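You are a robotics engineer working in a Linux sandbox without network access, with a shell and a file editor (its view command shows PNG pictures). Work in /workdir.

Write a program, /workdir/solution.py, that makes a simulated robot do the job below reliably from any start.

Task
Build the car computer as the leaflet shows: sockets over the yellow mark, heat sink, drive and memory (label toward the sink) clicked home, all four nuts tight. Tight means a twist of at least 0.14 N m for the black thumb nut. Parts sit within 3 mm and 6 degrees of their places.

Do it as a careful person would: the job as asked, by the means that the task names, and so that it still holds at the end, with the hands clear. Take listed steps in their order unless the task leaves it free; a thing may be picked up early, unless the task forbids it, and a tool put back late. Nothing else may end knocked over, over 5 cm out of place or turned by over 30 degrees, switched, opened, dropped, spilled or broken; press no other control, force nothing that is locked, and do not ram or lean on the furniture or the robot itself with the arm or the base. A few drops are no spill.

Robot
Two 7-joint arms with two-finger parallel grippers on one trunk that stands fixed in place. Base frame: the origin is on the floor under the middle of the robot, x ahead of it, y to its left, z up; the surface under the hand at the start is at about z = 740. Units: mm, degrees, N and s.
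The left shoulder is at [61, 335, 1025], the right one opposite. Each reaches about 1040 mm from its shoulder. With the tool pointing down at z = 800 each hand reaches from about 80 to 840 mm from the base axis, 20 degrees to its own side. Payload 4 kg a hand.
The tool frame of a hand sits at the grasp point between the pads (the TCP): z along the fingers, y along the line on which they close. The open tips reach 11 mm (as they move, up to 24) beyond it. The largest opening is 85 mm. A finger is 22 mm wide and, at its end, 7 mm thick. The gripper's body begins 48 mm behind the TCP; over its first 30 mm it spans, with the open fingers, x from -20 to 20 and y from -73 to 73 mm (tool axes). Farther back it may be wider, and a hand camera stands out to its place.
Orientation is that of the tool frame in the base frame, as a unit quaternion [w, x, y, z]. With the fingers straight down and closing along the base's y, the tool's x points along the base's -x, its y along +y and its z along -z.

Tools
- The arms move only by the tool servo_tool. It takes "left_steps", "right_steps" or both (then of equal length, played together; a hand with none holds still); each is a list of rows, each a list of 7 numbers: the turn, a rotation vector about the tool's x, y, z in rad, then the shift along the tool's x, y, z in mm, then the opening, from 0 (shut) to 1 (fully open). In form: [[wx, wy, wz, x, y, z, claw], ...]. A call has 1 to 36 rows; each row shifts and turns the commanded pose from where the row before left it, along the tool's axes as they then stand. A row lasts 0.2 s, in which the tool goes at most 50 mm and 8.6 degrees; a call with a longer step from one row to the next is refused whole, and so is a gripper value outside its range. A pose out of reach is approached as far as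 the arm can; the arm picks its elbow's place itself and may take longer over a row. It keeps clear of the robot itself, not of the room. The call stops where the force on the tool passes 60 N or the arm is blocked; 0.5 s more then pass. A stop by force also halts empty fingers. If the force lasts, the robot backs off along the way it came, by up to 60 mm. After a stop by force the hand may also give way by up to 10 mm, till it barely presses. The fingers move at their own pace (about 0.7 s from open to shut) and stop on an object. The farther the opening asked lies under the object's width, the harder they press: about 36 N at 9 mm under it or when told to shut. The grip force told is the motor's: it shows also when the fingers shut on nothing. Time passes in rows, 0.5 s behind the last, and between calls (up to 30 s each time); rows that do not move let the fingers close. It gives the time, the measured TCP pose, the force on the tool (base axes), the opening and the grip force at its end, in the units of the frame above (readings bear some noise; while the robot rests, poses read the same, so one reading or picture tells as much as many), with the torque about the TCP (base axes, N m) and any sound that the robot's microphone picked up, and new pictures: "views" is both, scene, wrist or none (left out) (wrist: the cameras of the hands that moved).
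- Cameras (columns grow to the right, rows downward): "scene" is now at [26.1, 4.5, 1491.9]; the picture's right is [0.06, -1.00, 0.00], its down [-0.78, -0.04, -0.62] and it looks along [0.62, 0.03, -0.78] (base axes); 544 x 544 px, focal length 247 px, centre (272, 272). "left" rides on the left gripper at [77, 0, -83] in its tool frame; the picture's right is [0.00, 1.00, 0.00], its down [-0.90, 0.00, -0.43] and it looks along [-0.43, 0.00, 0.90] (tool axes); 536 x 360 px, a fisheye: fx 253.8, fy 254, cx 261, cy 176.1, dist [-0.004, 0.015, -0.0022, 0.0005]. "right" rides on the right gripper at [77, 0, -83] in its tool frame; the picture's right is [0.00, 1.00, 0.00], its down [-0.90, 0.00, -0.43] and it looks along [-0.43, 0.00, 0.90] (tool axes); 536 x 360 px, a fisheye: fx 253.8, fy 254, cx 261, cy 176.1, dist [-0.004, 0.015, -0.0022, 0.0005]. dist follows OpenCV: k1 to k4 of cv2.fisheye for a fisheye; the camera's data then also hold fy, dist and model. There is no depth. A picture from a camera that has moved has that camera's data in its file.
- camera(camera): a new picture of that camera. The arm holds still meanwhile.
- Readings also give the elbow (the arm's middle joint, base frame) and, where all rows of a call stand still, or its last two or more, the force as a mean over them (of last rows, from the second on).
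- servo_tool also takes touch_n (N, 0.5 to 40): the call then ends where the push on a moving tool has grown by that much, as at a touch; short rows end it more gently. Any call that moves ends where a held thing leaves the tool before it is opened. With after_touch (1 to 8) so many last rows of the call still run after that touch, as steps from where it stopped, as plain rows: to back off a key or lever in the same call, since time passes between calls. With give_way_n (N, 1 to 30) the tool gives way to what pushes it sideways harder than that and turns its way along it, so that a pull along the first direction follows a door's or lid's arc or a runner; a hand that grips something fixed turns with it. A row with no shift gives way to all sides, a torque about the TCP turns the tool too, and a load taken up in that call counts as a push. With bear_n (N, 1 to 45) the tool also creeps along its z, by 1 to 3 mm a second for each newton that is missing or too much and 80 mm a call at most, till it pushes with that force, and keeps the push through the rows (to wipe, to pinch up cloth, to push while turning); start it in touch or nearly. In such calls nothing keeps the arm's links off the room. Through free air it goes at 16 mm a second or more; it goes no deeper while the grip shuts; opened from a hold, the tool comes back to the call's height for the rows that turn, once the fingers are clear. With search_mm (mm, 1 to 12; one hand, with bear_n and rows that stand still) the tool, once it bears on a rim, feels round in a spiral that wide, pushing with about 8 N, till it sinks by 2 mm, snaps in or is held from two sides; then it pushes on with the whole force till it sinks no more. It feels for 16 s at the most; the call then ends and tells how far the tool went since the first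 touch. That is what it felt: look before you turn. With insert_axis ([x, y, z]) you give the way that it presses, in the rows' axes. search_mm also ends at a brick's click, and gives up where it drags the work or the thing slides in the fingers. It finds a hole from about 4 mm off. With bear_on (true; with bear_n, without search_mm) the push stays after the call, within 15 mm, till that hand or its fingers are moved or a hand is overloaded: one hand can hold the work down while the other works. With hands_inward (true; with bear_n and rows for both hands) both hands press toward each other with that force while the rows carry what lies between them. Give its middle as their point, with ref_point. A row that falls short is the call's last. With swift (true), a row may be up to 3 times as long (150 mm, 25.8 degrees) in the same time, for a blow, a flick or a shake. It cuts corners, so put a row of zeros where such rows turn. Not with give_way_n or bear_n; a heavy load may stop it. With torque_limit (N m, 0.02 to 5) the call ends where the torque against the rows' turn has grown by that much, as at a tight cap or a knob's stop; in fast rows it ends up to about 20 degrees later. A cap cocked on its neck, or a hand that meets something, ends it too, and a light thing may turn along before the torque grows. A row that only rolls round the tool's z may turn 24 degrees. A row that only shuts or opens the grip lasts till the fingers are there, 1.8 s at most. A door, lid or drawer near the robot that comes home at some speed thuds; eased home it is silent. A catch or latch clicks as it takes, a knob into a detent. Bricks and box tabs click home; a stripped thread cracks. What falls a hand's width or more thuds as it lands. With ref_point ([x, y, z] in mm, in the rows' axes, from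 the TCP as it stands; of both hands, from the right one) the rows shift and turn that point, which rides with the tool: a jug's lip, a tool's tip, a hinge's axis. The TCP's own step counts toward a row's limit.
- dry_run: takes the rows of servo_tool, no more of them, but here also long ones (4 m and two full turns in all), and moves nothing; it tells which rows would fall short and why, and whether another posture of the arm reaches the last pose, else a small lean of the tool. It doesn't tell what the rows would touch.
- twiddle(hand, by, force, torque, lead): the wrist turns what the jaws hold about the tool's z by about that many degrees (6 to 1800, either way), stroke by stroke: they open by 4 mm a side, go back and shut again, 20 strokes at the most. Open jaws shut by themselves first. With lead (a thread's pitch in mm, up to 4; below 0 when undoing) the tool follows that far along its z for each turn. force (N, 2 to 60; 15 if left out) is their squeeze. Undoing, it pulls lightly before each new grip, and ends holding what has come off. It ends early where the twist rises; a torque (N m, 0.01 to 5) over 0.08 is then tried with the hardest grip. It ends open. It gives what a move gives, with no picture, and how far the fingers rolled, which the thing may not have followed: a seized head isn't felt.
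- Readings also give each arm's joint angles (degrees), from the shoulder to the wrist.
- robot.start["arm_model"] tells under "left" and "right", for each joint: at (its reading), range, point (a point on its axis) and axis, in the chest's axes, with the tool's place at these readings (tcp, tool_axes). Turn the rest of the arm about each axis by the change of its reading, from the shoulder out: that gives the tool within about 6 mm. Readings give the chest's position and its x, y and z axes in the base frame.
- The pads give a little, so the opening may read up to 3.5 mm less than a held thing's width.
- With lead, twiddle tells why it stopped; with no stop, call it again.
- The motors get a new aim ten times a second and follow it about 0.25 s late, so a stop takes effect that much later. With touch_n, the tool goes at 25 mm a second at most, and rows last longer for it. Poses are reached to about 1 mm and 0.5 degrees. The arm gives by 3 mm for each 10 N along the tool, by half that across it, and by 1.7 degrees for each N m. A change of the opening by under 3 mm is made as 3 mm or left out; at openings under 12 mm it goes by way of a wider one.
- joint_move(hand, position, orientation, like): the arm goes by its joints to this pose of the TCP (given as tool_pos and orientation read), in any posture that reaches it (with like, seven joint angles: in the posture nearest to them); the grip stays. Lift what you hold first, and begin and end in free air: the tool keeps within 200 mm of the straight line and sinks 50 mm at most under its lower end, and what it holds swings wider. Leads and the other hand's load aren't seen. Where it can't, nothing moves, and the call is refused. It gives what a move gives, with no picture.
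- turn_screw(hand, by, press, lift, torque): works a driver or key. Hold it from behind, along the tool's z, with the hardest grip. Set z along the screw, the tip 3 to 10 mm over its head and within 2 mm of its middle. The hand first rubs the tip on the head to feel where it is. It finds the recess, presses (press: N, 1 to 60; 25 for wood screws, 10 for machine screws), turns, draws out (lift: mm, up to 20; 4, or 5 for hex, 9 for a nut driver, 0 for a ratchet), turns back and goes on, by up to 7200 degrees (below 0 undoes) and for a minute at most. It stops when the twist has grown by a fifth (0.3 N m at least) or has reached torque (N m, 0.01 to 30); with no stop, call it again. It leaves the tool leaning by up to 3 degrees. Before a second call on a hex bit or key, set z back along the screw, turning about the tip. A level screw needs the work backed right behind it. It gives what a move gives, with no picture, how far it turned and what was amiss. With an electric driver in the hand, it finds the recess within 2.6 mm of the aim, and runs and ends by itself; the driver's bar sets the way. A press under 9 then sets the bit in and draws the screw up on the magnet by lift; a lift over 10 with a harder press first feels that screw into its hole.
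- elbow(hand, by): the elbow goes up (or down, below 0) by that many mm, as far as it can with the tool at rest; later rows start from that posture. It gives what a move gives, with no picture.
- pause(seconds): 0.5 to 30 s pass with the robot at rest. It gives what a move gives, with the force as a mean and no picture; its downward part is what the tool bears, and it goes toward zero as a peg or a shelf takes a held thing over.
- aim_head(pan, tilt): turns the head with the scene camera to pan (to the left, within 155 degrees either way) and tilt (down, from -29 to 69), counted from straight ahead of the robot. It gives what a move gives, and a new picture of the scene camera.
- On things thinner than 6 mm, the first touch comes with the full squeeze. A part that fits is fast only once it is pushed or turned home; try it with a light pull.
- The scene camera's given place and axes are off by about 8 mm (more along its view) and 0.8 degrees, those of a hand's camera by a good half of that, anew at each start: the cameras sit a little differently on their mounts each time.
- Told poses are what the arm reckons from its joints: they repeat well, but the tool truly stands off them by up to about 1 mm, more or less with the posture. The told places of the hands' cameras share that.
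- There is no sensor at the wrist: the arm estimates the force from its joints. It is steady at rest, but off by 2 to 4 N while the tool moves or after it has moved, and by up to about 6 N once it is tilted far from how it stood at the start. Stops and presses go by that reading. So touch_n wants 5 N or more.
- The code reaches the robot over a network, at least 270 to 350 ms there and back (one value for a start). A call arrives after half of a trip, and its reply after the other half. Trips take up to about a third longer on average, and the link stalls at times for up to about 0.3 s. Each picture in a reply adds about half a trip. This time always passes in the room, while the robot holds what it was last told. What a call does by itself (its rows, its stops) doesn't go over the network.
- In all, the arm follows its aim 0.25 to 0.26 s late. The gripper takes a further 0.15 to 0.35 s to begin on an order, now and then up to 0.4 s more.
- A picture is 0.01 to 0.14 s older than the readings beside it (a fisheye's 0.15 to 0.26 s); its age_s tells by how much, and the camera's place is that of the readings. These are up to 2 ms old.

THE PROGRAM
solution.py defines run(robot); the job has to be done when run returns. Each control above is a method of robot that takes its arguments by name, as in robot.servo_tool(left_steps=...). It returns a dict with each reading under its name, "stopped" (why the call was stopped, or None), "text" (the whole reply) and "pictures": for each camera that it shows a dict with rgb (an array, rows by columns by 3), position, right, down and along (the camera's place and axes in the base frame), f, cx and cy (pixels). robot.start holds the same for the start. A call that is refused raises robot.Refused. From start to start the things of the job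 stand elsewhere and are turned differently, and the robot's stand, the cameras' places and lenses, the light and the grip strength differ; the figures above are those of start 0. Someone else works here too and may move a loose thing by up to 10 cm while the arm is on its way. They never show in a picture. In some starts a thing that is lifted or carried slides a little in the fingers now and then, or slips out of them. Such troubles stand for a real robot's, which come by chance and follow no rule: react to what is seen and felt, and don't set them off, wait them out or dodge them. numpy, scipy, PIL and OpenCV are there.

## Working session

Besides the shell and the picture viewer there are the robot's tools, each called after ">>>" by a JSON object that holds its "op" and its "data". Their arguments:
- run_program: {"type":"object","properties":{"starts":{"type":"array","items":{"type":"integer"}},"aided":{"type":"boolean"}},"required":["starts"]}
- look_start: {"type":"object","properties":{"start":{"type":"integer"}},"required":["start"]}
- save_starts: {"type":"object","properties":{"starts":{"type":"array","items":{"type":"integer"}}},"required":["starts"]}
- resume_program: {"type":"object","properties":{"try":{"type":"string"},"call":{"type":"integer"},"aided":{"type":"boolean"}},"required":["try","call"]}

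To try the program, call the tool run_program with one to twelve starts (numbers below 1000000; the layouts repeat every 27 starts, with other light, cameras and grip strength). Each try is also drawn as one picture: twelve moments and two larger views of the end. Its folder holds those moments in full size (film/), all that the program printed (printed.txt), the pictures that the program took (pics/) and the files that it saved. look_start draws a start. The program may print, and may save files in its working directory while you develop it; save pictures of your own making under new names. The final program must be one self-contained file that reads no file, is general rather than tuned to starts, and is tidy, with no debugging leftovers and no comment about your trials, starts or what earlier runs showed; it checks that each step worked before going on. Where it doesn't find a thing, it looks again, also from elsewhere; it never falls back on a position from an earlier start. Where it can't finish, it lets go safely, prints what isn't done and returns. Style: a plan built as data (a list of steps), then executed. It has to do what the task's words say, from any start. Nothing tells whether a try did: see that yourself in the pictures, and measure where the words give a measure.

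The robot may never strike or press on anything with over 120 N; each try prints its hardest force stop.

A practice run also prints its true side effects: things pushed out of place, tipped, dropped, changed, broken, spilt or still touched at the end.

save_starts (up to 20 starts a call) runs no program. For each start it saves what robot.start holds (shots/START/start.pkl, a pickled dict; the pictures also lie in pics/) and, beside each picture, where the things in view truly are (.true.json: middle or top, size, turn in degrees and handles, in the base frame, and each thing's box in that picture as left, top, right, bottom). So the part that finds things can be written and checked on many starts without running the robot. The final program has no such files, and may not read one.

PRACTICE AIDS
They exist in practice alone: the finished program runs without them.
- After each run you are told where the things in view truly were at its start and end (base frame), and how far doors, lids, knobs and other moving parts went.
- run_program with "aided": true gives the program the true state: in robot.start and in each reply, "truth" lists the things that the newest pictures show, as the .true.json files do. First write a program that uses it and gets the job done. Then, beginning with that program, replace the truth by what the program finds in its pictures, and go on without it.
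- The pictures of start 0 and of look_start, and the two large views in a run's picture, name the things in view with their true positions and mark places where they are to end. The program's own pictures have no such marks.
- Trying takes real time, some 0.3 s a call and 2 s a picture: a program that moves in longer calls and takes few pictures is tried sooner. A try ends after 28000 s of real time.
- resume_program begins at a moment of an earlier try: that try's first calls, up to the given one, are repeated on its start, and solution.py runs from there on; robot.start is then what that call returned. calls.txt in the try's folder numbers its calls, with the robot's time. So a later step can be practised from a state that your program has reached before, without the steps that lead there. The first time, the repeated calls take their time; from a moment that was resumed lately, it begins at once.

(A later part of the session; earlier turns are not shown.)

>>> {"op": "run_program", "data": {"starts": [7,3,1,4,5,8,15,20,23], "aided": true}}

```text
start 7: the program ran to its end; ended at 617 s after 347 calls; force stops 0; side effects: none; picture: runs/014_start7/film.png
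truly, at the start (base frame, mm): computer base plate middle [588.0, 22.0, 789.0], turned -90.0 degrees; main board middle [672.0, 222.0, 771.0], turned -90.0 degrees; top plate with fan middle [673.0, -178.0, 771.0], turned -90.0 degrees; brass spacer middle [424.0, -41.0, 762.0], turned 156.0 degrees; brass spacer middle [565.0, -294.0, 762.0], turned -180.0 degrees; brass spacer middle [442.0, -159.0, 762.0], turned -49.0 degrees; brass spacer middle [414.0, -69.0, 762.0], turned -66.0 degrees; blue heat sink middle [426.0, 186.0, 753.0], turned 130.0 degrees; blue memory card middle [568.0, 267.0, 768.0], turned -90.0 degrees; red flash drive middle [508.0, 267.0, 771.0], turned -90.0 degrees; black thumb nut middle [451.0, -108.0, 747.0], turned -170.0 degrees; black thumb nut middle [440.0, -6.0, 747.0], turned -93.0 degrees; black thumb nut middle [454.0, -240.0, 747.0], turned 107.0 degrees; black thumb nut middle [543.0, -246.0, 759.0], turned -113.0 degrees; grey work board middle [608.0, 22.0, 753.0], turned -90.0 degrees; green work shorts middle [582.0, 481.0, 773.0], its own corners (two of the hem, then the upper outer ends) [[572.0, 435.0, 741.0], [701.0, 444.0, 741.0], [700.0, 548.0, 745.0], [552.0, 574.0, 742.0]], the middle of its top edge [658.0, 501.0, 741.0], 18% lying open
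truly, at the end (base frame, mm): computer base plate middle [588.0, 21.0, 789.0], turned -90.0 degrees; main board middle [587.0, 21.0, 777.0], turned -90.0 degrees; top plate with fan middle [673.0, -178.0, 771.0], turned -90.0 degrees; brass spacer middle [424.0, -41.0, 762.0], turned 156.0 degrees; brass spacer middle [565.0, -294.0, 762.0], turned -180.0 degrees; brass spacer middle [442.0, -159.0, 762.0], turned -49.0 degrees; brass spacer middle [414.0, -69.0, 762.0], turned -66.0 degrees; blue heat sink middle [588.0, 37.0, 785.0], turned 180.0 degrees; blue memory card middle [568.0, 267.0, 768.0], turned -90.0 degrees; red flash drive middle [588.0, -14.0, 793.0], turned -92.0 degrees; black thumb nut middle [451.0, -108.0, 747.0], turned -170.0 degrees; black thumb nut middle [440.0, -6.0, 747.0], turned -93.0 degrees; black thumb nut middle [454.0, -240.0, 747.0], turned 107.0 degrees; black thumb nut middle [543.0, -246.0, 759.0], turned -113.0 degrees; green work shorts middle [582.0, 481.0, 773.0], its own corners (two of the hem, then the upper outer ends) [[572.0, 435.0, 741.0], [701.0, 444.0, 741.0], [700.0, 548.0, 745.0], [552.0, 574.0, 742.0]], the middle of its top edge [658.0, 501.0, 741.0], 18% lying open
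drive: the flash drive would not go in
drive: the flash drive did not click
drive: no loose flash drive is to be seen
drive: no loose flash drive is to be seen
drive: no loose flash drive is to be seen
Not done: drive, memory, spacer 1, spacer 2, spacer 3, spacer 4, top plate, nut 1, nut 2, nut 3, nut 4

start 3: the program ran to its end; ended at 2185 s after 937 calls; force stops 0; side effects: cc nut on the floor; picture: runs/014_start3/film.png
truly, at the start (base frame, mm): computer base plate middle [588.0, 22.0, 789.0], turned -90.0 degrees; main board middle [672.0, 222.0, 771.0], turned -90.0 degrees; top plate with fan middle [673.0, -178.0, 771.0], turned -90.0 degrees; brass spacer middle [510.0, -130.0, 774.0], turned 116.0 degrees; brass spacer middle [431.0, -29.0, 762.0], turned -175.0 degrees; brass spacer middle [440.0, 32.0, 746.0], turned -88.0 degrees; brass spacer middle [435.0, -87.0, 762.0], turned -145.0 degrees; blue heat sink middle [502.0, 334.0, 761.0], turned -135.0 degrees; blue memory card middle [568.0, 267.0, 768.0], turned -90.0 degrees; red flash drive middle [508.0, 267.0, 771.0], turned -90.0 degrees; black thumb nut middle [570.0, -296.0, 747.0], turned -33.0 degrees; black thumb nut middle [433.0, -191.0, 747.0], turned 140.0 degrees; black thumb nut middle [501.0, -298.0, 747.0], turned -121.0 degrees; black thumb nut middle [450.0, -322.0, 747.0], turned -29.0 degrees; grey work board middle [608.0, 22.0, 753.0], turned -90.0 degrees; computer leaflet middle [874.0, 28.0, 873.0], turned -92.0 degrees
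truly, at the end (base frame, mm): computer base plate middle [589.0, 22.0, 789.0], turned -91.0 degrees; main board middle [588.0, 22.0, 777.0], turned -91.0 degrees; top plate with fan middle [589.0, 22.0, 824.0], turned -91.0 degrees; brass spacer middle [545.0, 76.0, 792.0], turned 131.0 degrees; brass spacer middle [632.0, -33.0, 792.0], turned -146.0 degrees; brass spacer middle [544.0, -31.0, 792.0], turned -35.0 degrees; brass spacer middle [633.0, 75.0, 792.0], turned -172.0 degrees; blue memory card middle [629.0, 21.0, 786.0], turned -91.0 degrees; red flash drive middle [589.0, -11.0, 789.0], turned -91.0 degrees; black thumb nut middle [548.0, 46.0, 829.0], turned -40.0 degrees; black thumb nut middle [632.0, -33.0, 825.0], turned 166.0 degrees; black thumb nut middle [633.0, 75.0, 825.0], turned -36.0 degrees; green work shorts middle [582.0, 481.0, 773.0], its own corners (two of the hem, then the upper outer ends) [[572.0, 435.0, 741.0], [701.0, 444.0, 741.0], [700.0, 548.0, 745.0], [552.0, 574.0, 742.0]], the middle of its top edge [658.0, 501.0, 741.0], 18% lying open
heat sink: the left arm was stopped in row 7 (left hand): the held thing left the tool; the commanded pose is now the measured one
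memory: the memory card is no longer where it was seen
memory: the memory card is no longer where it was seen
spacer 4: the spacer is no longer where it was seen
nut 1: the nut came off its stud
nut 3: the nut came off its stud
nut 3: the nut came off its stud
nut 3: the nut came off its stud
nut 3: the thumb nut slipped out of the fingers
nut 3: the nut came off its stud
Not done: nut 3, nut 4

start 1: the program ran to its end; ended at 579 s after 336 calls; force stops 0; side effects: none; picture: runs/014_start1/film.png
truly, at the start (base frame, mm): computer base plate middle [678.0, -69.0, 789.0], turned 28.0 degrees; main board middle [791.0, 138.0, 771.0], turned -90.0 degrees; top plate with fan middle [790.0, -262.0, 771.0], turned -90.0 degrees; brass spacer middle [530.0, -161.0, 762.0], turned -26.0 degrees; brass spacer middle [660.0, -394.0, 762.0], turned -157.0 degrees; brass spacer middle [517.0, -268.0, 762.0], turned 159.0 degrees; brass spacer middle [700.0, -392.0, 762.0], turned 10.0 degrees; blue heat sink middle [627.0, 126.0, 765.0], turned 154.0 degrees; blue memory card middle [686.0, 183.0, 768.0], turned -90.0 degrees; red flash drive middle [626.0, 183.0, 771.0], turned -90.0 degrees; black thumb nut middle [544.0, -261.0, 747.0], turned -89.0 degrees; black thumb nut middle [544.0, -216.0, 747.0], turned 103.0 degrees; black thumb nut middle [617.0, -430.0, 747.0], turned -104.0 degrees; black thumb nut middle [586.0, -352.0, 759.0], turned 138.0 degrees
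truly, at the end (base frame, mm): computer base plate middle [650.0, 7.0, 789.0], turned -89.0 degrees; main board middle [650.0, 7.0, 777.0], turned -89.0 degrees; top plate with fan middle [790.0, -262.0, 771.0], turned -90.0 degrees; brass spacer middle [530.0, -161.0, 762.0], turned -26.0 degrees; brass spacer middle [660.0, -394.0, 762.0], turned -157.0 degrees; brass spacer middle [517.0, -268.0, 762.0], turned 159.0 degrees; brass spacer middle [700.0, -392.0, 762.0], turned 10.0 degrees; blue heat sink middle [650.0, 23.0, 785.0], turned 91.0 degrees; blue memory card middle [686.0, 183.0, 768.0], turned -90.0 degrees; red flash drive middle [651.0, 138.0, 756.0], turned -89.0 degrees; black thumb nut middle [544.0, -261.0, 747.0], turned -89.0 degrees; black thumb nut middle [544.0, -216.0, 747.0], turned 103.0 degrees; black thumb nut middle [617.0, -430.0, 747.0], turned -104.0 degrees; black thumb nut middle [586.0, -352.0, 759.0], turned 138.0 degrees; green work shorts middle [682.0, 381.0, 773.0], its own corners (two of the hem, then the upper outer ends) [[672.0, 335.0, 741.0], [801.0, 344.0, 741.0], [800.0, 448.0, 745.0], [652.0, 474.0, 742.0]], the middle of its top edge [758.0, 401.0, 741.0], 18% lying open
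drive: the flash drive slipped out of the fingers
drive: no loose flash drive is to be seen
drive: no loose flash drive is to be seen
drive: no loose flash drive is to be seen
drive: no loose flash drive is to be seen
Not done: drive, memory, spacer 1, spacer 2, spacer 3, spacer 4, top plate, nut 1, nut 2, nut 3, nut 4

start 4: the program ran to its end; ended at 1950 s after 652 calls; force stops 0; side effects: none; picture: runs/014_start4/film.png
truly, at the start (base frame, mm): computer base plate middle [648.0, -83.0, 789.0], turned -91.0 degrees; main board middle [738.0, 115.0, 771.0], turned -91.0 degrees; top plate with fan middle [728.0, -285.0, 771.0], turned -91.0 degrees; brass spacer middle [461.0, -220.0, 762.0], turned 120.0 degrees; brass spacer middle [498.0, -281.0, 762.0], turned 175.0 degrees; brass spacer middle [528.0, -177.0, 774.0], turned 57.0 degrees; brass spacer middle [575.0, -285.0, 774.0], turned -108.0 degrees; blue heat sink middle [633.0, 34.0, 765.0], turned 4.0 degrees; blue memory card middle [634.0, 162.0, 768.0], turned -91.0 degrees; red flash drive middle [574.0, 164.0, 771.0], turned -91.0 degrees; black thumb nut middle [535.0, -134.0, 759.0], turned 60.0 degrees; black thumb nut middle [477.0, -73.0, 747.0], turned -128.0 degrees; black thumb nut middle [468.0, -331.0, 747.0], turned 107.0 degrees; black thumb nut middle [538.0, -390.0, 749.0], turned 104.0 degrees; grey work board middle [668.0, -84.0, 753.0], turned -91.0 degrees
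truly, at the end (base frame, mm): computer base plate middle [447.0, 38.0, 777.0], turned -91.0 degrees; main board middle [447.0, 39.0, 765.0], turned -91.0 degrees; top plate with fan middle [447.0, 38.0, 811.0], turned -91.0 degrees; brass spacer middle [490.0, -16.0, 780.0], turned -115.0 degrees; brass spacer middle [402.0, -15.0, 780.0], turned -70.0 degrees; red flash drive middle [447.0, 6.0, 777.0], turned -92.0 degrees; black thumb nut middle [404.0, 93.0, 813.0], turned 49.0 degrees; black thumb nut middle [492.0, 91.0, 813.0], turned -118.0 degrees; black thumb nut middle [490.0, -17.0, 813.0], turned 125.0 degrees; black thumb nut middle [402.0, -15.0, 813.0], turned -28.0 degrees; green work shorts middle [632.0, 381.0, 773.0], its own corners (two of the hem, then the upper outer ends) [[622.0, 335.0, 741.0], [751.0, 344.0, 741.0], [750.0, 449.0, 745.0], [602.0, 474.0, 742.0]], the middle of its top edge [708.0, 401.0, 741.0], 18% lying open
nut 4: the right arm was stopped in row 31 (right hand): the arm was blocked (forearm on something outside); the commanded pose is now the measured one
nut 4: the right arm was stopped in row 33 (right hand): the arm was blocked (forearm on something outside); the commanded pose is now the measured one
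nut 4: the nut came off its stud
The computer is built.

start 5: the program ran to its end; ended at 738 s after 397 calls; force stops 0; side effects: none; picture: runs/014_start5/film.png
truly, at the start (base frame, mm): computer base plate middle [588.0, 22.0, 789.0], turned -90.0 degrees; main board middle [672.0, 222.0, 771.0], turned -90.0 degrees; top plate with fan middle [673.0, -178.0, 771.0], turned -90.0 degrees; brass spacer middle [460.0, -130.0, 762.0], turned 179.0 degrees; brass spacer middle [476.0, -59.0, 774.0], turned -43.0 degrees; brass spacer middle [501.0, -190.0, 774.0], turned -55.0 degrees; brass spacer middle [452.0, -182.0, 762.0], turned -10.0 degrees; blue heat sink middle [593.0, 347.0, 759.0], turned -128.0 degrees; blue memory card middle [568.0, 267.0, 768.0], turned -90.0 degrees; red flash drive middle [508.0, 267.0, 771.0], turned -90.0 degrees; black thumb nut middle [431.0, -84.0, 747.0], turned 58.0 degrees; black thumb nut middle [430.0, 28.0, 747.0], turned -94.0 degrees; black thumb nut middle [530.0, -297.0, 747.0], turned -2.0 degrees; black thumb nut middle [433.0, -261.0, 747.0], turned 137.0 degrees; grey work board middle [608.0, 22.0, 753.0], turned -90.0 degrees
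truly, at the end (base frame, mm): computer base plate middle [586.0, 22.0, 789.0], turned -93.0 degrees; main board middle [585.0, 21.0, 777.0], turned -93.0 degrees; top plate with fan middle [673.0, -178.0, 771.0], turned -90.0 degrees; brass spacer middle [460.0, -130.0, 762.0], turned 179.0 degrees; brass spacer middle [476.0, -59.0, 774.0], turned -43.0 degrees; brass spacer middle [501.0, -190.0, 774.0], turned -55.0 degrees; brass spacer middle [452.0, -182.0, 762.0], turned -10.0 degrees; blue heat sink middle [587.0, 37.0, 785.0], turned 177.0 degrees; blue memory card middle [568.0, 267.0, 768.0], turned -90.0 degrees; red flash drive middle [601.0, -12.0, 777.0], turned -93.0 degrees; black thumb nut middle [431.0, -84.0, 747.0], turned 58.0 degrees; black thumb nut middle [430.0, 28.0, 747.0], turned -94.0 degrees; black thumb nut middle [530.0, -297.0, 747.0], turned -2.0 degrees; black thumb nut middle [433.0, -261.0, 747.0], turned 137.0 degrees; green work shorts middle [582.0, 481.0, 773.0], its own corners (two of the hem, then the upper outer ends) [[572.0, 435.0, 741.0], [701.0, 444.0, 741.0], [700.0, 549.0, 745.0], [552.0, 574.0, 742.0]], the middle of its top edge [658.0, 501.0, 741.0], 18% lying open
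drive: the flash drive did not click
drive: no loose flash drive is to be seen
drive: no loose flash drive is to be seen
drive: no loose flash drive is to be seen
drive: no loose flash drive is to be seen
Not done: drive, memory, spacer 1, spacer 2, spacer 3, spacer 4, top plate, nut 1, nut 2, nut 3, nut 4

start 8: the program ran to its end; ended at 1135 s after 531 calls; force stops 0; side effects: none; picture: runs/014_start8/film.png
truly, at the start (base frame, mm): computer base plate middle [588.0, 22.0, 789.0], turned -90.0 degrees; main board middle [672.0, 222.0, 771.0], turned -90.0 degrees; top plate with fan middle [673.0, -178.0, 771.0], turned -90.0 degrees; brass spacer middle [435.0, -15.0, 762.0], turned 174.0 degrees; brass spacer middle [441.0, 18.0, 762.0], turned -97.0 degrees; brass spacer middle [487.0, -1.0, 774.0], turned -162.0 degrees; brass spacer middle [444.0, -162.0, 762.0], turned 112.0 degrees; blue heat sink middle [509.0, 318.0, 765.0], turned 13.0 degrees; blue memory card middle [568.0, 267.0, 768.0], turned -90.0 degrees; red flash drive middle [508.0, 267.0, 771.0], turned -90.0 degrees; black thumb nut middle [611.0, -305.0, 751.0], turned 134.0 degrees; black thumb nut middle [469.0, -124.0, 759.0], turned 115.0 degrees; black thumb nut middle [475.0, -245.0, 759.0], turned -69.0 degrees; black thumb nut middle [428.0, -248.0, 747.0], turned -69.0 degrees; green work shorts middle [582.0, 481.0, 773.0], its own corners (two of the hem, then the upper outer ends) [[572.0, 435.0, 741.0], [701.0, 444.0, 741.0], [700.0, 549.0, 745.0], [552.0, 574.0, 742.0]], the middle of its top edge [658.0, 501.0, 741.0], 18% lying open; grey work board middle [608.0, 22.0, 753.0], turned -90.0 degrees
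truly, at the end (base frame, mm): computer base plate middle [588.0, 22.0, 789.0], turned -90.0 degrees; main board middle [588.0, 23.0, 777.0], turned -90.0 degrees; top plate with fan middle [589.0, 22.0, 824.0], turned -90.0 degrees; brass spacer middle [633.0, -33.0, 792.0], turned -155.0 degrees; brass spacer middle [545.0, -32.0, 792.0], turned -162.0 degrees; blue memory card middle [628.0, 23.0, 786.0], turned -90.0 degrees; red flash drive middle [588.0, -10.0, 789.0], turned -91.0 degrees; black thumb nut middle [611.0, -305.0, 751.0], turned 134.0 degrees; black thumb nut middle [632.0, 76.0, 825.0], turned 144.0 degrees; black thumb nut middle [683.0, 101.0, 763.0], turned 102.0 degrees; black thumb nut middle [664.0, 80.0, 763.0], turned -113.0 degrees; green work shorts middle [582.0, 481.0, 773.0], its own corners (two of the hem, then the upper outer ends) [[572.0, 435.0, 741.0], [701.0, 444.0, 741.0], [700.0, 549.0, 745.0], [552.0, 574.0, 742.0]], the middle of its top edge [658.0, 501.0, 741.0], 18% lying open
nut 1: the nut came off its stud
nut 1: the right arm fell short
nut 1: the nut came off its stud
nut 1: the nut came off its stud
nut 2: the right arm was stopped in row 6 (right hand): the arm was blocked (upper arm on something outside); the commanded pose is now the measured one
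nut 2: the right arm was stopped in row 6 (right hand): the arm was blocked (upper arm on something outside); the commanded pose is now the measured one
nut 2: the right arm was stopped in row 6 (right hand): the arm was blocked (upper arm on something outside); the commanded pose is now the measured one
nut 2: the right arm was stopped in row 6 (right hand): the arm was blocked (upper arm on something outside); the commanded pose is now the measured one
nut 2: the right arm was stopped in row 6 (right hand): the arm was blocked (upper arm on something outside); the commanded pose is now the measured one
Not done: nut 2, nut 3, nut 4

start 15: the program ran to its end; ended at 1726 s after 690 calls; force stops 0; side effects: none; picture: runs/014_start15/film.png
truly, at the start (base frame, mm): computer base plate middle [588.0, 22.0, 789.0], turned -90.0 degrees; main board middle [672.0, 222.0, 771.0], turned -90.0 degrees; top plate with fan middle [673.0, -178.0, 771.0], turned -90.0 degrees; brass spacer middle [591.0, -209.0, 774.0], turned -118.0 degrees; brass spacer middle [409.0, -120.0, 762.0], turned -43.0 degrees; brass spacer middle [476.0, -49.0, 774.0], turned -73.0 degrees; brass spacer middle [432.0, 22.0, 762.0], turned -145.0 degrees; blue heat sink middle [458.0, 252.0, 762.0], turned -6.0 degrees; blue memory card middle [568.0, 267.0, 768.0], turned -90.0 degrees; red flash drive middle [508.0, 267.0, 771.0], turned -90.0 degrees; black thumb nut middle [420.0, -81.0, 747.0], turned -157.0 degrees; black thumb nut middle [438.0, -15.0, 747.0], turned -58.0 degrees; black thumb nut middle [546.0, -302.0, 747.0], turned 140.0 degrees; black thumb nut middle [493.0, -319.0, 747.0], turned -75.0 degrees; grey work board middle [608.0, 22.0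, 753.0], turned -90.0 degrees; green work shorts middle [582.0, 481.0, 773.0], its own corners (two of the hem, then the upper outer ends) [[572.0, 435.0, 741.0], [701.0, 444.0, 741.0], [700.0, 549.0, 745.0], [552.0, 574.0, 742.0]], the middle of its top edge [658.0, 501.0, 741.0], 18% lying open
truly, at the end (base frame, mm): computer base plate middle [569.0, 5.0, 789.0], turned -90.0 degrees; main board middle [569.0, 5.0, 777.0], turned -90.0 degrees; top plate with fan middle [570.0, 5.0, 823.0], turned -90.0 degrees; brass spacer middle [524.0, -49.0, 792.0], turned -104.0 degrees; brass spacer middle [612.0, -50.0, 792.0], turned -36.0 degrees; brass spacer middle [526.0, 59.0, 792.0], turned -143.0 degrees; blue memory card middle [610.0, 5.0, 786.0], turned -90.0 degrees; red flash drive middle [570.0, -28.0, 789.0], turned -91.0 degrees; black thumb nut middle [613.0, 58.0, 825.0], turned -168.0 degrees; black thumb nut middle [525.0, 59.0, 825.0], turned -70.0 degrees; black thumb nut middle [543.0, -38.0, 828.0], turned 64.0 degrees; black thumb nut middle [613.0, -50.0, 825.0], turned -76.0 degrees; green work shorts middle [582.0, 481.0, 773.0], its own corners (two of the hem, then the upper outer ends) [[572.0, 435.0, 741.0], [701.0, 444.0, 741.0], [700.0, 549.0, 745.0], [552.0, 574.0, 742.0]], the middle of its top edge [658.0, 501.0, 741.0], 18% lying open
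nut 4: the thumb nut would not go in
nut 4: the nut came off its stud
nut 4: no loose thumb nut is to be seen
nut 4: no loose thumb nut is to be seen
nut 4: no loose thumb nut is to be seen
Not done: nut 4

start 20: the program ran to its end; ended at 1496 s after 516 calls; force stops 0; side effects: none; picture: runs/014_start20/film.png
truly, at the start (base frame, mm): computer base plate middle [459.0, 31.0, 786.0], turned -83.0 degrees; main board middle [672.0, 222.0, 771.0], turned -90.0 degrees; top plate with fan middle [673.0, -178.0, 771.0], turned -90.0 degrees; brass spacer middle [596.0, -83.0, 774.0], turned -73.0 degrees; brass spacer middle [507.0, -156.0, 774.0], turned 180.0 degrees; brass spacer middle [491.0, -123.0, 774.0], turned 102.0 degrees; brass spacer middle [561.0, -270.0, 774.0], turned 29.0 degrees; blue heat sink middle [433.0, 203.0, 753.0], turned -46.0 degrees; blue memory card middle [568.0, 267.0, 768.0], turned -90.0 degrees; red flash drive middle [508.0, 267.0, 771.0], turned -90.0 degrees; black thumb nut middle [538.0, -112.0, 759.0], turned -10.0 degrees; black thumb nut middle [435.0, -142.0, 747.0], turned -164.0 degrees; black thumb nut middle [466.0, -294.0, 751.0], turned 144.0 degrees; black thumb nut middle [481.0, -325.0, 747.0], turned 138.0 degrees; grey work board middle [608.0, 22.0, 753.0], turned -90.0 degrees
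truly, at the end (base frame, mm): computer base plate middle [520.0, 26.0, 789.0], turned -98.0 degrees; main board middle [519.0, 26.0, 777.0], turned -98.0 degrees; top plate with fan middle [521.0, 26.0, 823.0], turned -98.0 degrees; brass spacer middle [469.0, -22.0, 792.0], turned -33.0 degrees; brass spacer middle [557.0, -33.0, 792.0], turned 91.0 degrees; red flash drive middle [515.0, -7.0, 789.0], turned -98.0 degrees; black thumb nut middle [571.0, 74.0, 825.0], turned -2.0 degrees; black thumb nut middle [557.0, -33.0, 825.0], turned 166.0 degrees; black thumb nut middle [466.0, -294.0, 751.0], turned 144.0 degrees; black thumb nut middle [484.0, 85.0, 825.0], turned 171.0 degrees; green work shorts middle [582.0, 481.0, 773.0], its own corners (two of the hem, then the upper outer ends) [[572.0, 435.0, 741.0], [701.0, 444.0, 741.0], [700.0, 549.0, 745.0], [552.0, 574.0, 742.0]], the middle of its top edge [658.0, 501.0, 741.0], 18% lying open
nut 4: the right arm was stopped in row 7 (right hand): the arm was blocked (upper arm on something outside); the commanded pose is now the measured one
nut 4: the right arm was stopped in row 7 (right hand): the arm was blocked (upper arm on something outside); the commanded pose is now the measured one
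nut 4: the right arm was stopped in row 7 (right hand): the arm was blocked (upper arm on something outside); the commanded pose is now the measured one
nut 4: the right arm was stopped in row 7 (right hand): the arm was blocked (upper arm on something outside); the commanded pose is now the measured one
nut 4: the right arm was stopped in row 8 (right hand): the arm was blocked (upper arm on something outside); the commanded pose is now the measured one
Not done: nut 4

start 23: the program ran to its end; ended at 2007 s after 857 calls; force stops 0; side effects: none; picture: runs/014_start23/film.png
truly, at the start (base frame, mm): computer base plate middle [688.0, -78.0, 789.0], turned -90.0 degrees; main board middle [772.0, 122.0, 771.0], turned -90.0 degrees; top plate with fan middle [773.0, -278.0, 771.0], turned -90.0 degrees; brass spacer middle [645.0, -185.0, 774.0], turned 35.0 degrees; brass spacer middle [545.0, -253.0, 762.0], turned -35.0 degrees; brass spacer middle [663.0, -252.0, 774.0], turned 115.0 degrees; brass spacer middle [604.0, -268.0, 774.0], turned 126.0 degrees; blue heat sink middle [670.0, 41.0, 765.0], turned 89.0 degrees; blue memory card middle [668.0, 167.0, 768.0], turned -90.0 degrees; red flash drive middle [608.0, 167.0, 771.0], turned -90.0 degrees; black thumb nut middle [535.0, -109.0, 747.0], turned -13.0 degrees; black thumb nut middle [533.0, -157.0, 747.0], turned -79.0 degrees; black thumb nut middle [583.0, -320.0, 759.0], turned -2.0 degrees; black thumb nut middle [535.0, -416.0, 747.0], turned -180.0 degrees; grey work board middle [708.0, -78.0, 753.0], turned -90.0 degrees; green work shorts middle [682.0, 381.0, 773.0], its own corners (two of the hem, then the upper outer ends) [[672.0, 336.0, 741.0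], [801.0, 344.0, 741.0], [800.0, 449.0, 745.0], [652.0, 474.0, 742.0]], the middle of its top edge [758.0, 401.0, 741.0], 18% lying open
truly, at the end (base frame, mm): computer base plate middle [488.0, 2.0, 777.0], turned -90.0 degrees; main board middle [488.0, 2.0, 765.0], turned -90.0 degrees; top plate with fan middle [488.0, 2.0, 812.0], turned -90.0 degrees; brass spacer middle [443.0, -51.0, 780.0], turned 53.0 degrees; brass spacer middle [531.0, -52.0, 780.0], turned -173.0 degrees; red flash drive middle [488.0, -31.0, 777.0], turned -90.0 degrees; black thumb nut middle [477.0, -146.0, 751.0], turned 60.0 degrees; black thumb nut middle [531.0, -52.0, 813.0], turned 108.0 degrees; black thumb nut middle [532.0, 56.0, 813.0], turned 10.0 degrees; black thumb nut middle [554.0, 20.0, 753.0], turned 56.0 degrees; green work shorts middle [682.0, 381.0, 773.0], its own corners (two of the hem, then the upper outer ends) [[672.0, 336.0, 741.0], [801.0, 344.0, 741.0], [800.0, 449.0, 745.0], [652.0, 474.0, 742.0]], the middle of its top edge [758.0, 401.0, 741.0], 18% lying open
nut 1: the nut came off its stud
nut 1: the nut came off its stud
nut 3: the right arm was stopped in row 26 (right hand): the arm was blocked (upper arm on something outside); the commanded pose is now the measured one
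nut 3: the right arm was stopped in row 26 (right hand): the arm was blocked (upper arm on something outside); the commanded pose is now the measured one
nut 3: the right arm was stopped in row 26 (right hand): the arm was blocked (upper arm on something outside); the commanded pose is now the measured one
nut 3: the right arm was stopped in row 26 (right hand): the arm was blocked (upper arm on something outside); the commanded pose is now the measured one
nut 3: the right arm was stopped in row 26 (right hand): the arm was blocked; the commanded pose is now the measured one
Not done: nut 3, nut 4
```

```bash
cd /workdir; grep -h -A1 "blocked" runs/014_*/log.txt | grep -v '!!' | grep -v '^--' | cut -c1-150 | awk 'NR<=4 || NR%10<=2' | head -16; grep -c elbow runs/014_*/log.txt; for s in 7 5; do echo "#### $s"; sed -n '/begin drive/,/!! drive: no loose/p' runs/014_start$s/log.txt | grep -v -E "TEXT|^\[[0-9|]*\]      " | cut -c1-175 | head -62; done
```

```text
[487|1434]   r servo 16 [ 453.6 -311.   874.2] r63 l23 e1407 F [-1.   0.8 -0.2] w34.4 stopped in row 7 (right hand): the arm was blocked (upper arm on
[487|1434]      TEXT [-38.3  25.  -31.4 123.  -18.9  26.5  76.9] ["right joints allow a turn about the tool's z of: [290.0, -190.0]", 'the right upper
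[487|1434]  recover
[494|1449]   r servo 16 [ 452.3 -309.2  872.8] r64 l24 e1407 F [-0.1  0.8 -0.2] w34.0 stopped in row 7 (right hand): the arm was blocked (upper arm on
[508|1478]   r servo 16 [ 452.5 -310.6  872.3] r64 l25 e1407 F [-1.   0.4 -0.1] w33.6 stopped in row 7 (right hand): the arm was blocked (upper arm on
[508|1478]      TEXT [-38.5  25.1 -30.3 124.  -23.9  25.6  82.7] ["right joints allow a turn about the tool's z of: [300.0, -190.0]", 'the right upper
[508|1478]  recover
[784|1851]      TEXT [-36.   63.2 -61.9 111.  -58.   -1.3 122.6] ["right joints allow a turn about the tool's z of: [340.0, -280.0]", 'the right upper
[784|1851]  recover
[805|1896]   r servo 30 [601.1 -85.5 884.5] r56 l57 e1212 F [-1.9  8.3  8. ] w21.1 stopped in row 26 (right hand): the arm was blocked (upper arm on s
[848|1987]  recover
[481|1433]   r servo 36 [ 535.5 -410.6  874.2] r-45 l32 e1344 F [-0.9 -2.2 -1.5] w33.6 stopped in row 31 (right hand): the arm was blocked (forearm on
[481|1433]      TEXT [-26.   40.7   4.4  90.8 -36.5  66.1 -23.2] ["right joints allow a turn about the tool's z of: [170.0, -280.0]", 'the right forea
[509|1093]   r servo 15 [ 596.4 -317.6  871.5] r49 l17 e1354 F [-1.   0.3 -1.4] w33.9 stopped in row 6 (right hand): the arm was blocked (upper arm on
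[509|1093]      TEXT [-27.   39.  -33.2  95.5  12.9  39.   37. ] ["right joints allow a turn about the tool's z of: [270.0, -180.0]", 'the right upper
[509|1093]  recover
runs/014_start1/log.txt:0
runs/014_start15/log.txt:0
runs/014_start20/log.txt:0
runs/014_start23/log.txt:0
runs/014_start3/log.txt:0
runs/014_start4/log.txt:0
runs/014_start5/log.txt:0
runs/014_start7/log.txt:0
runs/014_start8/log.txt:0
#### 7
[138|249] === begin drive
[144|258]  refresh #40,41 cpu 0.8 flash drive(508.5,267.6,752.8 y-0.2 t0.2) m1.23 vs[0,1,-1 y-90.0 T0] | loose {'he': 0, 'sp': 4, 'th': 4}
[144|258]  route final=True cpu 0.0
[144|258]  PICK left flash drive cost 6 (508.5,267.6,752.8 y-0.2 t0.2) -> (588.6,-11.1,770.7 y-0.2 t0.3) lean 0,0 grasp [ 0.   0.  43.4]
[145|264]   l servo 20 [508.1 267.1 823.5] r-82 l0 e1355 F [-0.2  0.2 -0.7] w20.5 
[146|264]  measure #42 flash drive True share 0.63 moved [0.  0.2 0. ] 0.5deg -> (508.6,267.9,752.9 y-0.7 t0.2)  vs[0,1,-1 y-90.0 T0]
[147|266]   l servo 1 [508.4 267.4 815.1] r-82 l0 e1351 F [ 0.8  0.8 -1.7] w20.5 
[148|268]   l servo 5 touch_n=11 [508.7 268.1 795.8] r-82 l0 e1342 F [ 0.4  0.7 -0.4] w20.5 
[149|269]   l servo 1 [508.6 267.9 795.9] r-82 l0 e1344 F [ 1.5  1.7 -1.5] w8.1 
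[150|271]   l servo 4 [508.1 267.4 810.9] r-82 l0 e1351 F [ 1.4  0.9 -3.7] w8.1 
[151|274]   l servo 15 [587.2 -11.  891.1] r-57 l0 e1279 F [0.3 0.  0.5] w8.1 
[152|274]  hold #43 share 0.91 change [ 0.  -1.6 -0.1] [-0.2 -0.1 -0. ] total [ 0.  -1.6  0.3] [-0.2 -0.1 -0. ]  vs[0,-0,-1 y-91.0 T0]
[152|274]  measure #43 main board True share 0.66 moved [0.3 0.5 0. ] 0.1deg -> (589.0,22.4,768.6 y-0.2 t0.3)  vs[1,1,-1 y-90.0 T0]
[153|277]   l servo 7 [588.7  -9.  827.2] r-57 l0 e1257 F [ 0.7  0.9 -0.7] w8.1 
[154|277]  hold #44 share 0.55 change [-0.2 -1.6  4.6] [-2.6  0.3 -0.2] total [-0.2 -3.3  4.9] [-2.8  0.3 -0.3]  vs[-0,-2,3 y-90.0 T0]
[154|277]  measure #44 main board True share 0.69 moved [ 0.2  0.1 -0. ] 0.2deg -> (589.2,22.5,768.6 y-0.4 t0.3)  vs[1,2,-1 y-90.0 T0]
[155|279]   l servo 1 [589.5  -8.2 820.3] r-56 l3 e1249 F [ 1.4  1.1 -1.4] w8.1 
[156|280]   l servo 1 [588.2  -8.6 819.8] r-56 l3 e1249 F [-0.1  0.8 -0.4] w8.1 
[156|280]  home [588.8  -9.  809.3]
[157|282]   l servo 7 touch_n=9 [588.   -8.5 819.8] r-56 l3 e1251 F [ 2.3  0.4 -0.7] w8.1 stopped in row 5 (left hand): TOUCH; the commanded pose now lies on the row's line, a
[158|284]   l servo 8 touch_n=9 [588.4  -8.8 819.8] r-56 l3 e1250 F [ 2.7  0.3 -1.4] w8.1 stopped in row 6 (left hand): TOUCH; the commanded pose now lies on the row's line, a
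[159|286]   l servo 5 bear_n=10 [588.9  -9.6 819.7] r-56 l3 e1249 F [-0.6  2.4 10. ] w8.1 
[160|297]   l servo 5 bear_n=10 search_mm=3 [585.4  -8.3 815.3] r-56 l4 e1269 F [ 1.5 -0.2 -1.6] w8.1 stopped in row 5 (left hand): it sank and bears again, or is held from tw
[161|299]   l servo 5 [588.6  -9.7 886.9] r-56 l3 e1272 F [-0.3  1.6 -1.4] w8.1 
[162|299]  hold #45 share 0.88 change [ 0.2 -0.3 -0. ] [ 0.  -0.3  0.2] total [-0.  -3.6  4.9] [-2.8 -0.  -0.1]  vs[-0,-2,3 y-90.0 T3]
[162|299]  measure #45 main board True share 0.68 moved [-1.6  1.1  0. ] 0.3deg -> (587.6,23.5,768.6 y-0.2 t0.3)  vs[0,2,-1 y-90.0 T0]
[163|302]   l servo 7 [587.2  -7.  821.5] r-56 l3 e1252 F [ 1.4  0.9 -1.2] w8.1 
[164|302]  hold #46 share 0.69 change [-0.2  0.7  0.1] [ 0.1  0.4 -0.2] total [-0.2 -2.9  5. ] [-2.7  0.3 -0.2]  vs[0,-1,4 y-90.0 T3]
[164|302]  measure #46 main board True share 0.62 moved [0.1 0.1 0.2] 0.3deg -> (587.6,23.6,768.8 y-0.5 t0.3)  vs[0,2,-1 y-90.0 T0]
[165|303]   l servo 1 [587.3  -7.9 820.5] r-56 l3 e1250 F [-0.6  1.7  3.9] w8.1 
[166|304]   l servo 1 [587.3  -7.7 820.6] r-56 l3 e1252 F [0.  2.1 3.7] w8.1 
[167|305]   l servo 1 [587.3  -7.7 820.6] r-56 l3 e1252 F [-0.1  2.1  3.7] w8.1 
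[167|305]  home [587.1  -8.1 809.4]
[168|307]   l servo 7 touch_n=9 [587.4  -8.1 820.5] r-56 l3 e1252 F [ 1.   1.1 -0.6] w8.1 stopped in row 6 (left hand): TOUCH; the commanded pose now lies on the row's line, a
[169|309]   l servo 8 touch_n=9 [587.3  -8.4 820.5] r-56 l3 e1252 F [ 0.5  1.4 -1.4] w8.1 stopped in row 6 (left hand): TOUCH; the commanded pose now lies on the row's line, a
[170|311]   l servo 5 bear_n=10 [587.6  -8.5 820.5] r-56 l3 e1252 F [-1.5  3.6 10.1] w8.1 
[171|323]   l servo 5 bear_n=10 search_mm=3 [588.9 -11.7 815.6] r-57 l1 e1249 F [-0.1  1.4 -0.4] w8.1 stopped in row 5 (left hand): it sank and bears again, or is held from tw
[171|323] !! drive: the flash drive would not go in
[171|323]  recover
[172|328]   l servo 19 [508.8 269.  810.7] r-80 l3 e1353 F [ 0.1  0.9 -1.7] w8.1 
[173|329]   l servo 1 [508.7 269.1 802.1] r-80 l3 e1348 F [-1.   1.5  1.5] w8.1 
[174|330]   l servo 1 [508.8 269.  802.1] r-80 l3 e1348 F [-0.9  1.7  3. ] w8.1 
[175|331]   l servo 1 [508.8 269.2 802.2] r-80 l3 e1349 F [-0.4  0.7  5.1] w8.1 
[176|333]   l servo 6 touch_n=9 [508.8 268.9 802.1] r-80 l3 e1349 F [ 0.8  0.9 -1. ] w8.1 stopped in row 4 (left hand): TOUCH; the commanded pose now lies on the row's line, a
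[177|334]   l servo 6 touch_n=9 [509.  269.  802.1] r-80 l3 e1349 F [ 0.  -0.3 -1. ] w8.1 stopped in row 4 (left hand): TOUCH; the commanded pose now lies on the row's line, a
[178|336]   l servo 1 [509.  268.9 802.1] r-80 l3 e1349 F [ 0.1 -0.2 -1.5] w16.7 
[179|337]   l servo 4 [508.7 267.3 831.7] r-80 l3 e1362 F [ 0.1  1.3 -2.4] w16.7 
[180|338]   l servo 1 [508.6 267.  831.6] r-80 l3 e1362 F [ 0.4  1.8 -2.4] w16.7 
[181|340]   l servo 5 [508.6 264.7 872. ] r-80 l3 e1378 F [ 0.3  0.3 -1.2] w16.7 
[187|348]  refresh #47,48 cpu 1.2 flash drive(508.1,261.5,753.0 y3.0 t0.4) m0.92 vs[0,-3,-3 y-91.0 T20] | loose {'he': 0, 'sp': 4, 'th': 4}
[187|348]  route final=True cpu 0.0
[187|348]  PICK left flash drive cost 6 (508.1,261.5,753.0 y3.0 t0.4) -> (587.3,-9.4,770.9 y-0.5 t0.3) lean 0,0 grasp [ 0.   0.  43.4]
[188|354]   l servo 19 [507.9 260.7 823.5] r-78 l0 e1359 F [0.4 1.2 0.3] w20.5 
[189|354]  measure #49 flash drive True share 0.49 moved [0.6 1.2 0.1] 3.9deg -> (508.7,262.7,753.1 y-0.9 t0.4)  vs[1,-1,-3 y-91.0 T20]
[190|356]   l servo 1 [508.1 262.2 816.1] r-81 l1 e1355 F [-0.3  0.8 -0.3] w20.5 
[191|358]   l servo 5 touch_n=11 [508.5 262.8 796.3] r-82 l0 e1345 F [-0.8  1.6  0.1] w20.5 
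[192|359]   l servo 1 [508.4 262.9 796.6] r-82 l0 e1345 F [-2.3  1.7  0.3] w8.1 
[193|361]   l servo 4 [508.3 262.4 810.8] r-82 l1 e1352 F [-1.9  0.8 -1.6] w8.1 
[194|365]   l servo 15 [586.8  -8.3 892.7] r-58 l0 e1282 F [1.5 1.4 0. ] w8.1 
[195|365]  hold #50 share 0.32 change [0. 0. 0.] [0. 0. 0.] total [-0.  -0.4 -0. ] [0. 0. 0.]  vs[-0,-2,-3 y-91.0 T19]
[195|365]  measure #50 main board True share 0.68 moved [ 1.4 -1.5  0.1] 0.2deg -> (589.0,22.1,768.9 y-0.3 t0.3)  vs[1,1,-1 y-90.0 T0]
[196|368]   l servo 7 [588.  -10.2 828.5] r-57 l0 e1259 F [ 0.4  1.2 -1.7] w8.1 
#### 5
[190|382] === begin drive
[196|391]  refresh #49,50 cpu 1.0 flash drive(508.8,266.1,752.2 y-0.3 t0.5) m0.99 vs[1,-1,-1 y-90.0 T0] | loose {'he': 0, 'sp': 4, 'th': 4}
[196|391]  route final=True cpu 0.0
[196|391]  PICK left flash drive cost 6 (508.8,266.1,752.2 y-0.3 t0.5) -> (584.3,-11.9,769.7 y-3.3 t0.3) lean 0,0 grasp [ 0.   0.  43.4]
[197|398]   l servo 20 [508.3 266.5 822.8] r-82 l1 e1364 F [-0.2 -1.2 -1.1] w19.6 
[198|398]  measure #51 flash drive True share 0.66 moved [-0.7 -0.4 -0. ] 0.8deg -> (508.1,265.7,752.2 y-1.1 t0.3)  vs[0,-1,-1 y-90.0 T0]
[199|399]   l servo 1 [507.7 265.7 814.4] r-82 l1 e1360 F [-0.6 -1.1  0.7] w19.6 
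[200|401]   l servo 5 touch_n=11 [507.8 265.9 795.2] r-82 l1 e1351 F [ 0.   0.5 -1.2] w19.6 
[201|403]   l servo 1 [507.9 265.9 795.1] r-82 l0 e1350 F [ 1.3  0.8 -2. ] w7.9 
[202|404]   l servo 4 [508.3 265.6 809.5] r-82 l0 e1356 F [ 1.  -1.2 -1.7] w7.9 
[203|408]   l servo 15 [583.9 -12.4 890.7] r-59 l0 e1289 F [1.3 0.  0. ] w7.9 
[204|408]  hold #52 share 0.76 change [ 0.1 -0.8 -0.1] [-1.5 -0.1  0.2] total [ 0.1 -0.9  0.4] [-1.5 -0.1  0.2]  vs[0,-2,-2 y-93.0 T1]
[204|408]  measure #52 main board True share 0.75 moved [0.2 0.3 0.3] 0.1deg -> (586.4,21.3,767.9 y-3.2 t0.3)  vs[1,-1,-2 y-93.0 T0]
[205|411]   l servo 7 [584.6 -11.5 825.3] r-59 l1 e1264 F [ 0.6 -1.4 -0.6] w7.9 
[206|411]  hold #53 share 0.64 change [ 0.4 -2.7 -1. ] [-2.8 -0.3  0.5] total [ 0.5 -3.6 -0.5] [-4.3 -0.4  0.6]  vs[0,-4,-2 y-93.0 T2]
[206|411]  measure #53 main board True share 0.59 moved [ 0. -1.  0.] 0.4deg -> (586.4,20.3,768.0 y-3.7 t0.3)  vs[1,-2,-2 y-93.0 T0]
[207|413]   l servo 1 [584.1 -11.8 824.5] r-59 l4 e1255 F [ 0.   0.5 -0.5] w7.9 
[207|413]  home [583.9 -12.3 814.1]
[208|415]   l servo 7 touch_n=9 [583.7 -12.  818.9] r-59 l4 e1253 F [-0.1  0.4  1.2] w7.9 stopped in row 7 (left hand): TOUCH; the commanded pose now lies on the row's line, a
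[209|417]   l servo 4 touch_n=9 [583.7 -12.1 818.9] r-59 l4 e1252 F [-2.   1.8  8.6] w7.9 
[210|419]   l servo 5 bear_n=20 [583.9 -12.4 818.8] r-59 l5 e1251 F [-5.8  4.2 20.4] w7.9 
[211|421]   l servo 5 bear_n=28 [584.2 -12.4 818.6] r-58 l5 e1250 F [-8.9  6.3 29. ] w7.9 
[212|422]   l servo 5 bear_n=36 [584.5 -12.7 818.5] r-58 l5 e1250 F [-10.6   6.7  35.8] w7.9 
[213|424]   l servo 5 bear_n=45 [583.9 -16.  815.4] r-58 l5 e1248 F [-12.1   3.9  40.2] w7.9 
[214|427]   l servo 1 [584.5 -16.4 814.1] r-58 l5 e1249 F [0.  1.  0.7] w16.7 
[215|429]   l servo 7 [584.6 -18.7 836.7] r-58 l4 e1257 F [ 0.7 -0.4 -1.2] w16.7 
[216|430]   l servo 1 [584.5 -18.6 836.4] r-58 l4 e1257 F [ 0.7 -0.4 -1.3] w0.0 
[217|431]   l servo 1 [584.2 -17.  838.3] r-60 l0 e1268 F [ 1.2 -0.9 -0.3] w0.0 
[218|432]   l servo 1 [584.1 -15.4 837.2] r-60 l0 e1268 F [ 1.7  0.6 -0.9] w0.0 
[219|434]   l servo 1 [584.4 -15.8 838.6] r-60 l0 e1268 F [ 1.8  0.8 -0.5] w0.0 
[220|436]   l servo 8 touch_n=9 [585.2 -16.5 836.6] r-60 l0 e1268 F [ 1.4  1.1 -0.4] w0.0 stopped in row 6 (left hand): TOUCH; the commanded pose now lies on the row's line, a
[221|437]   l servo 7 touch_n=9 [584.7 -16.4 836.6] r-60 l0 e1266 F [ 1.6 -1.7  1.5] w0.0 stopped in row 5 (left hand): TOUCH; the commanded pose now lies on the row's line, a
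[222|439]   l servo 5 bear_n=30 [592.1 -15.7 835.3] r-60 l1 e1267 F [ 3.6  3.1 27. ] w0.0 
[223|441]   l servo 5 bear_n=38 [600.8 -14.2 832.5] r-60 l3 e1266 F [14.3  5.6 33.7] w0.0 
[224|443]   l servo 5 bear_n=45 [584.6 -17.2 803. ] r-59 l1 e1255 F [-9.2  8.  37.6] w0.0 
[225|445]   l servo 5 bear_n=45 [584.8 -17.3 802.9] r-59 l1 e1255 F [-11.9   9.4  45.3] w0.0 
[226|449]   l servo 16 [583.1 -16.1 844.9] r-60 l0 e1272 F [ 1.6  1.7 -1.6] w0.0 
[226|449] !! drive: the flash drive did not click
[226|449]  recover
[227|450]   l servo 1 [583.1 -16.1 844.6] r-60 l0 e1271 F [ 1.7  1.7 -1.6] w10.1 
[235|464]  refresh #54,55 cpu 4.5 | loose {'he': 0, 'sp': 4, 'th': 4}
[244|487]  refresh #54,55,56,57,58 cpu 7.1 | loose {'he': 0, 'sp': 4, 'th': 4}
[282|543] stock #59-70 cpu 13 cloth 0
[282|543] !! drive: no loose flash drive is to be seen
```

```bash
cd /workdir; wc -l src/* dev/*.py dev/*.sh solution.py; ls runs | tail -20
```

```text
    13 src/00_head.py
    88 src/01_geom.py
   181 src/02_shapes.py
   185 src/03_vision.py
   146 src/04_parts.py
   194 src/05_search.py
   199 src/06_arm.py
   133 src/07_bench.py
   143 src/08_planner.py
   391 src/09_job.py
    60 dev/ba.py
    18 dev/cal_off.py
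    39 dev/e1.py
    17 dev/e2.py
    61 dev/e3.py
    44 dev/e4.py
    36 dev/e5.py
    35 dev/e6.py
    34 dev/e7.py
    71 dev/env.py
   107 dev/hooks.py
    45 dev/lib0.py
    63 dev/meas1.py
    26 dev/meas2.py
    13 dev/meas3.py
    17 dev/ortho0.py
    41 dev/plan_off.py
     1 dev/short.py
     7 dev/sub.py
    24 dev/t.py
    70 dev/util.py
     3 dev/mk.sh
     2 dev/pr.sh
     3 dev/sum.sh
  1780 solution.py
  4290 total
010_start7
011_start1
011_start2
011_start20
011_start3
011_start4
011_start8
012_start1
012_start3
012_start7
013_start7
014_start1
014_start15
014_start20
014_start23
014_start3
014_start4
014_start5
014_start7
014_start8
```

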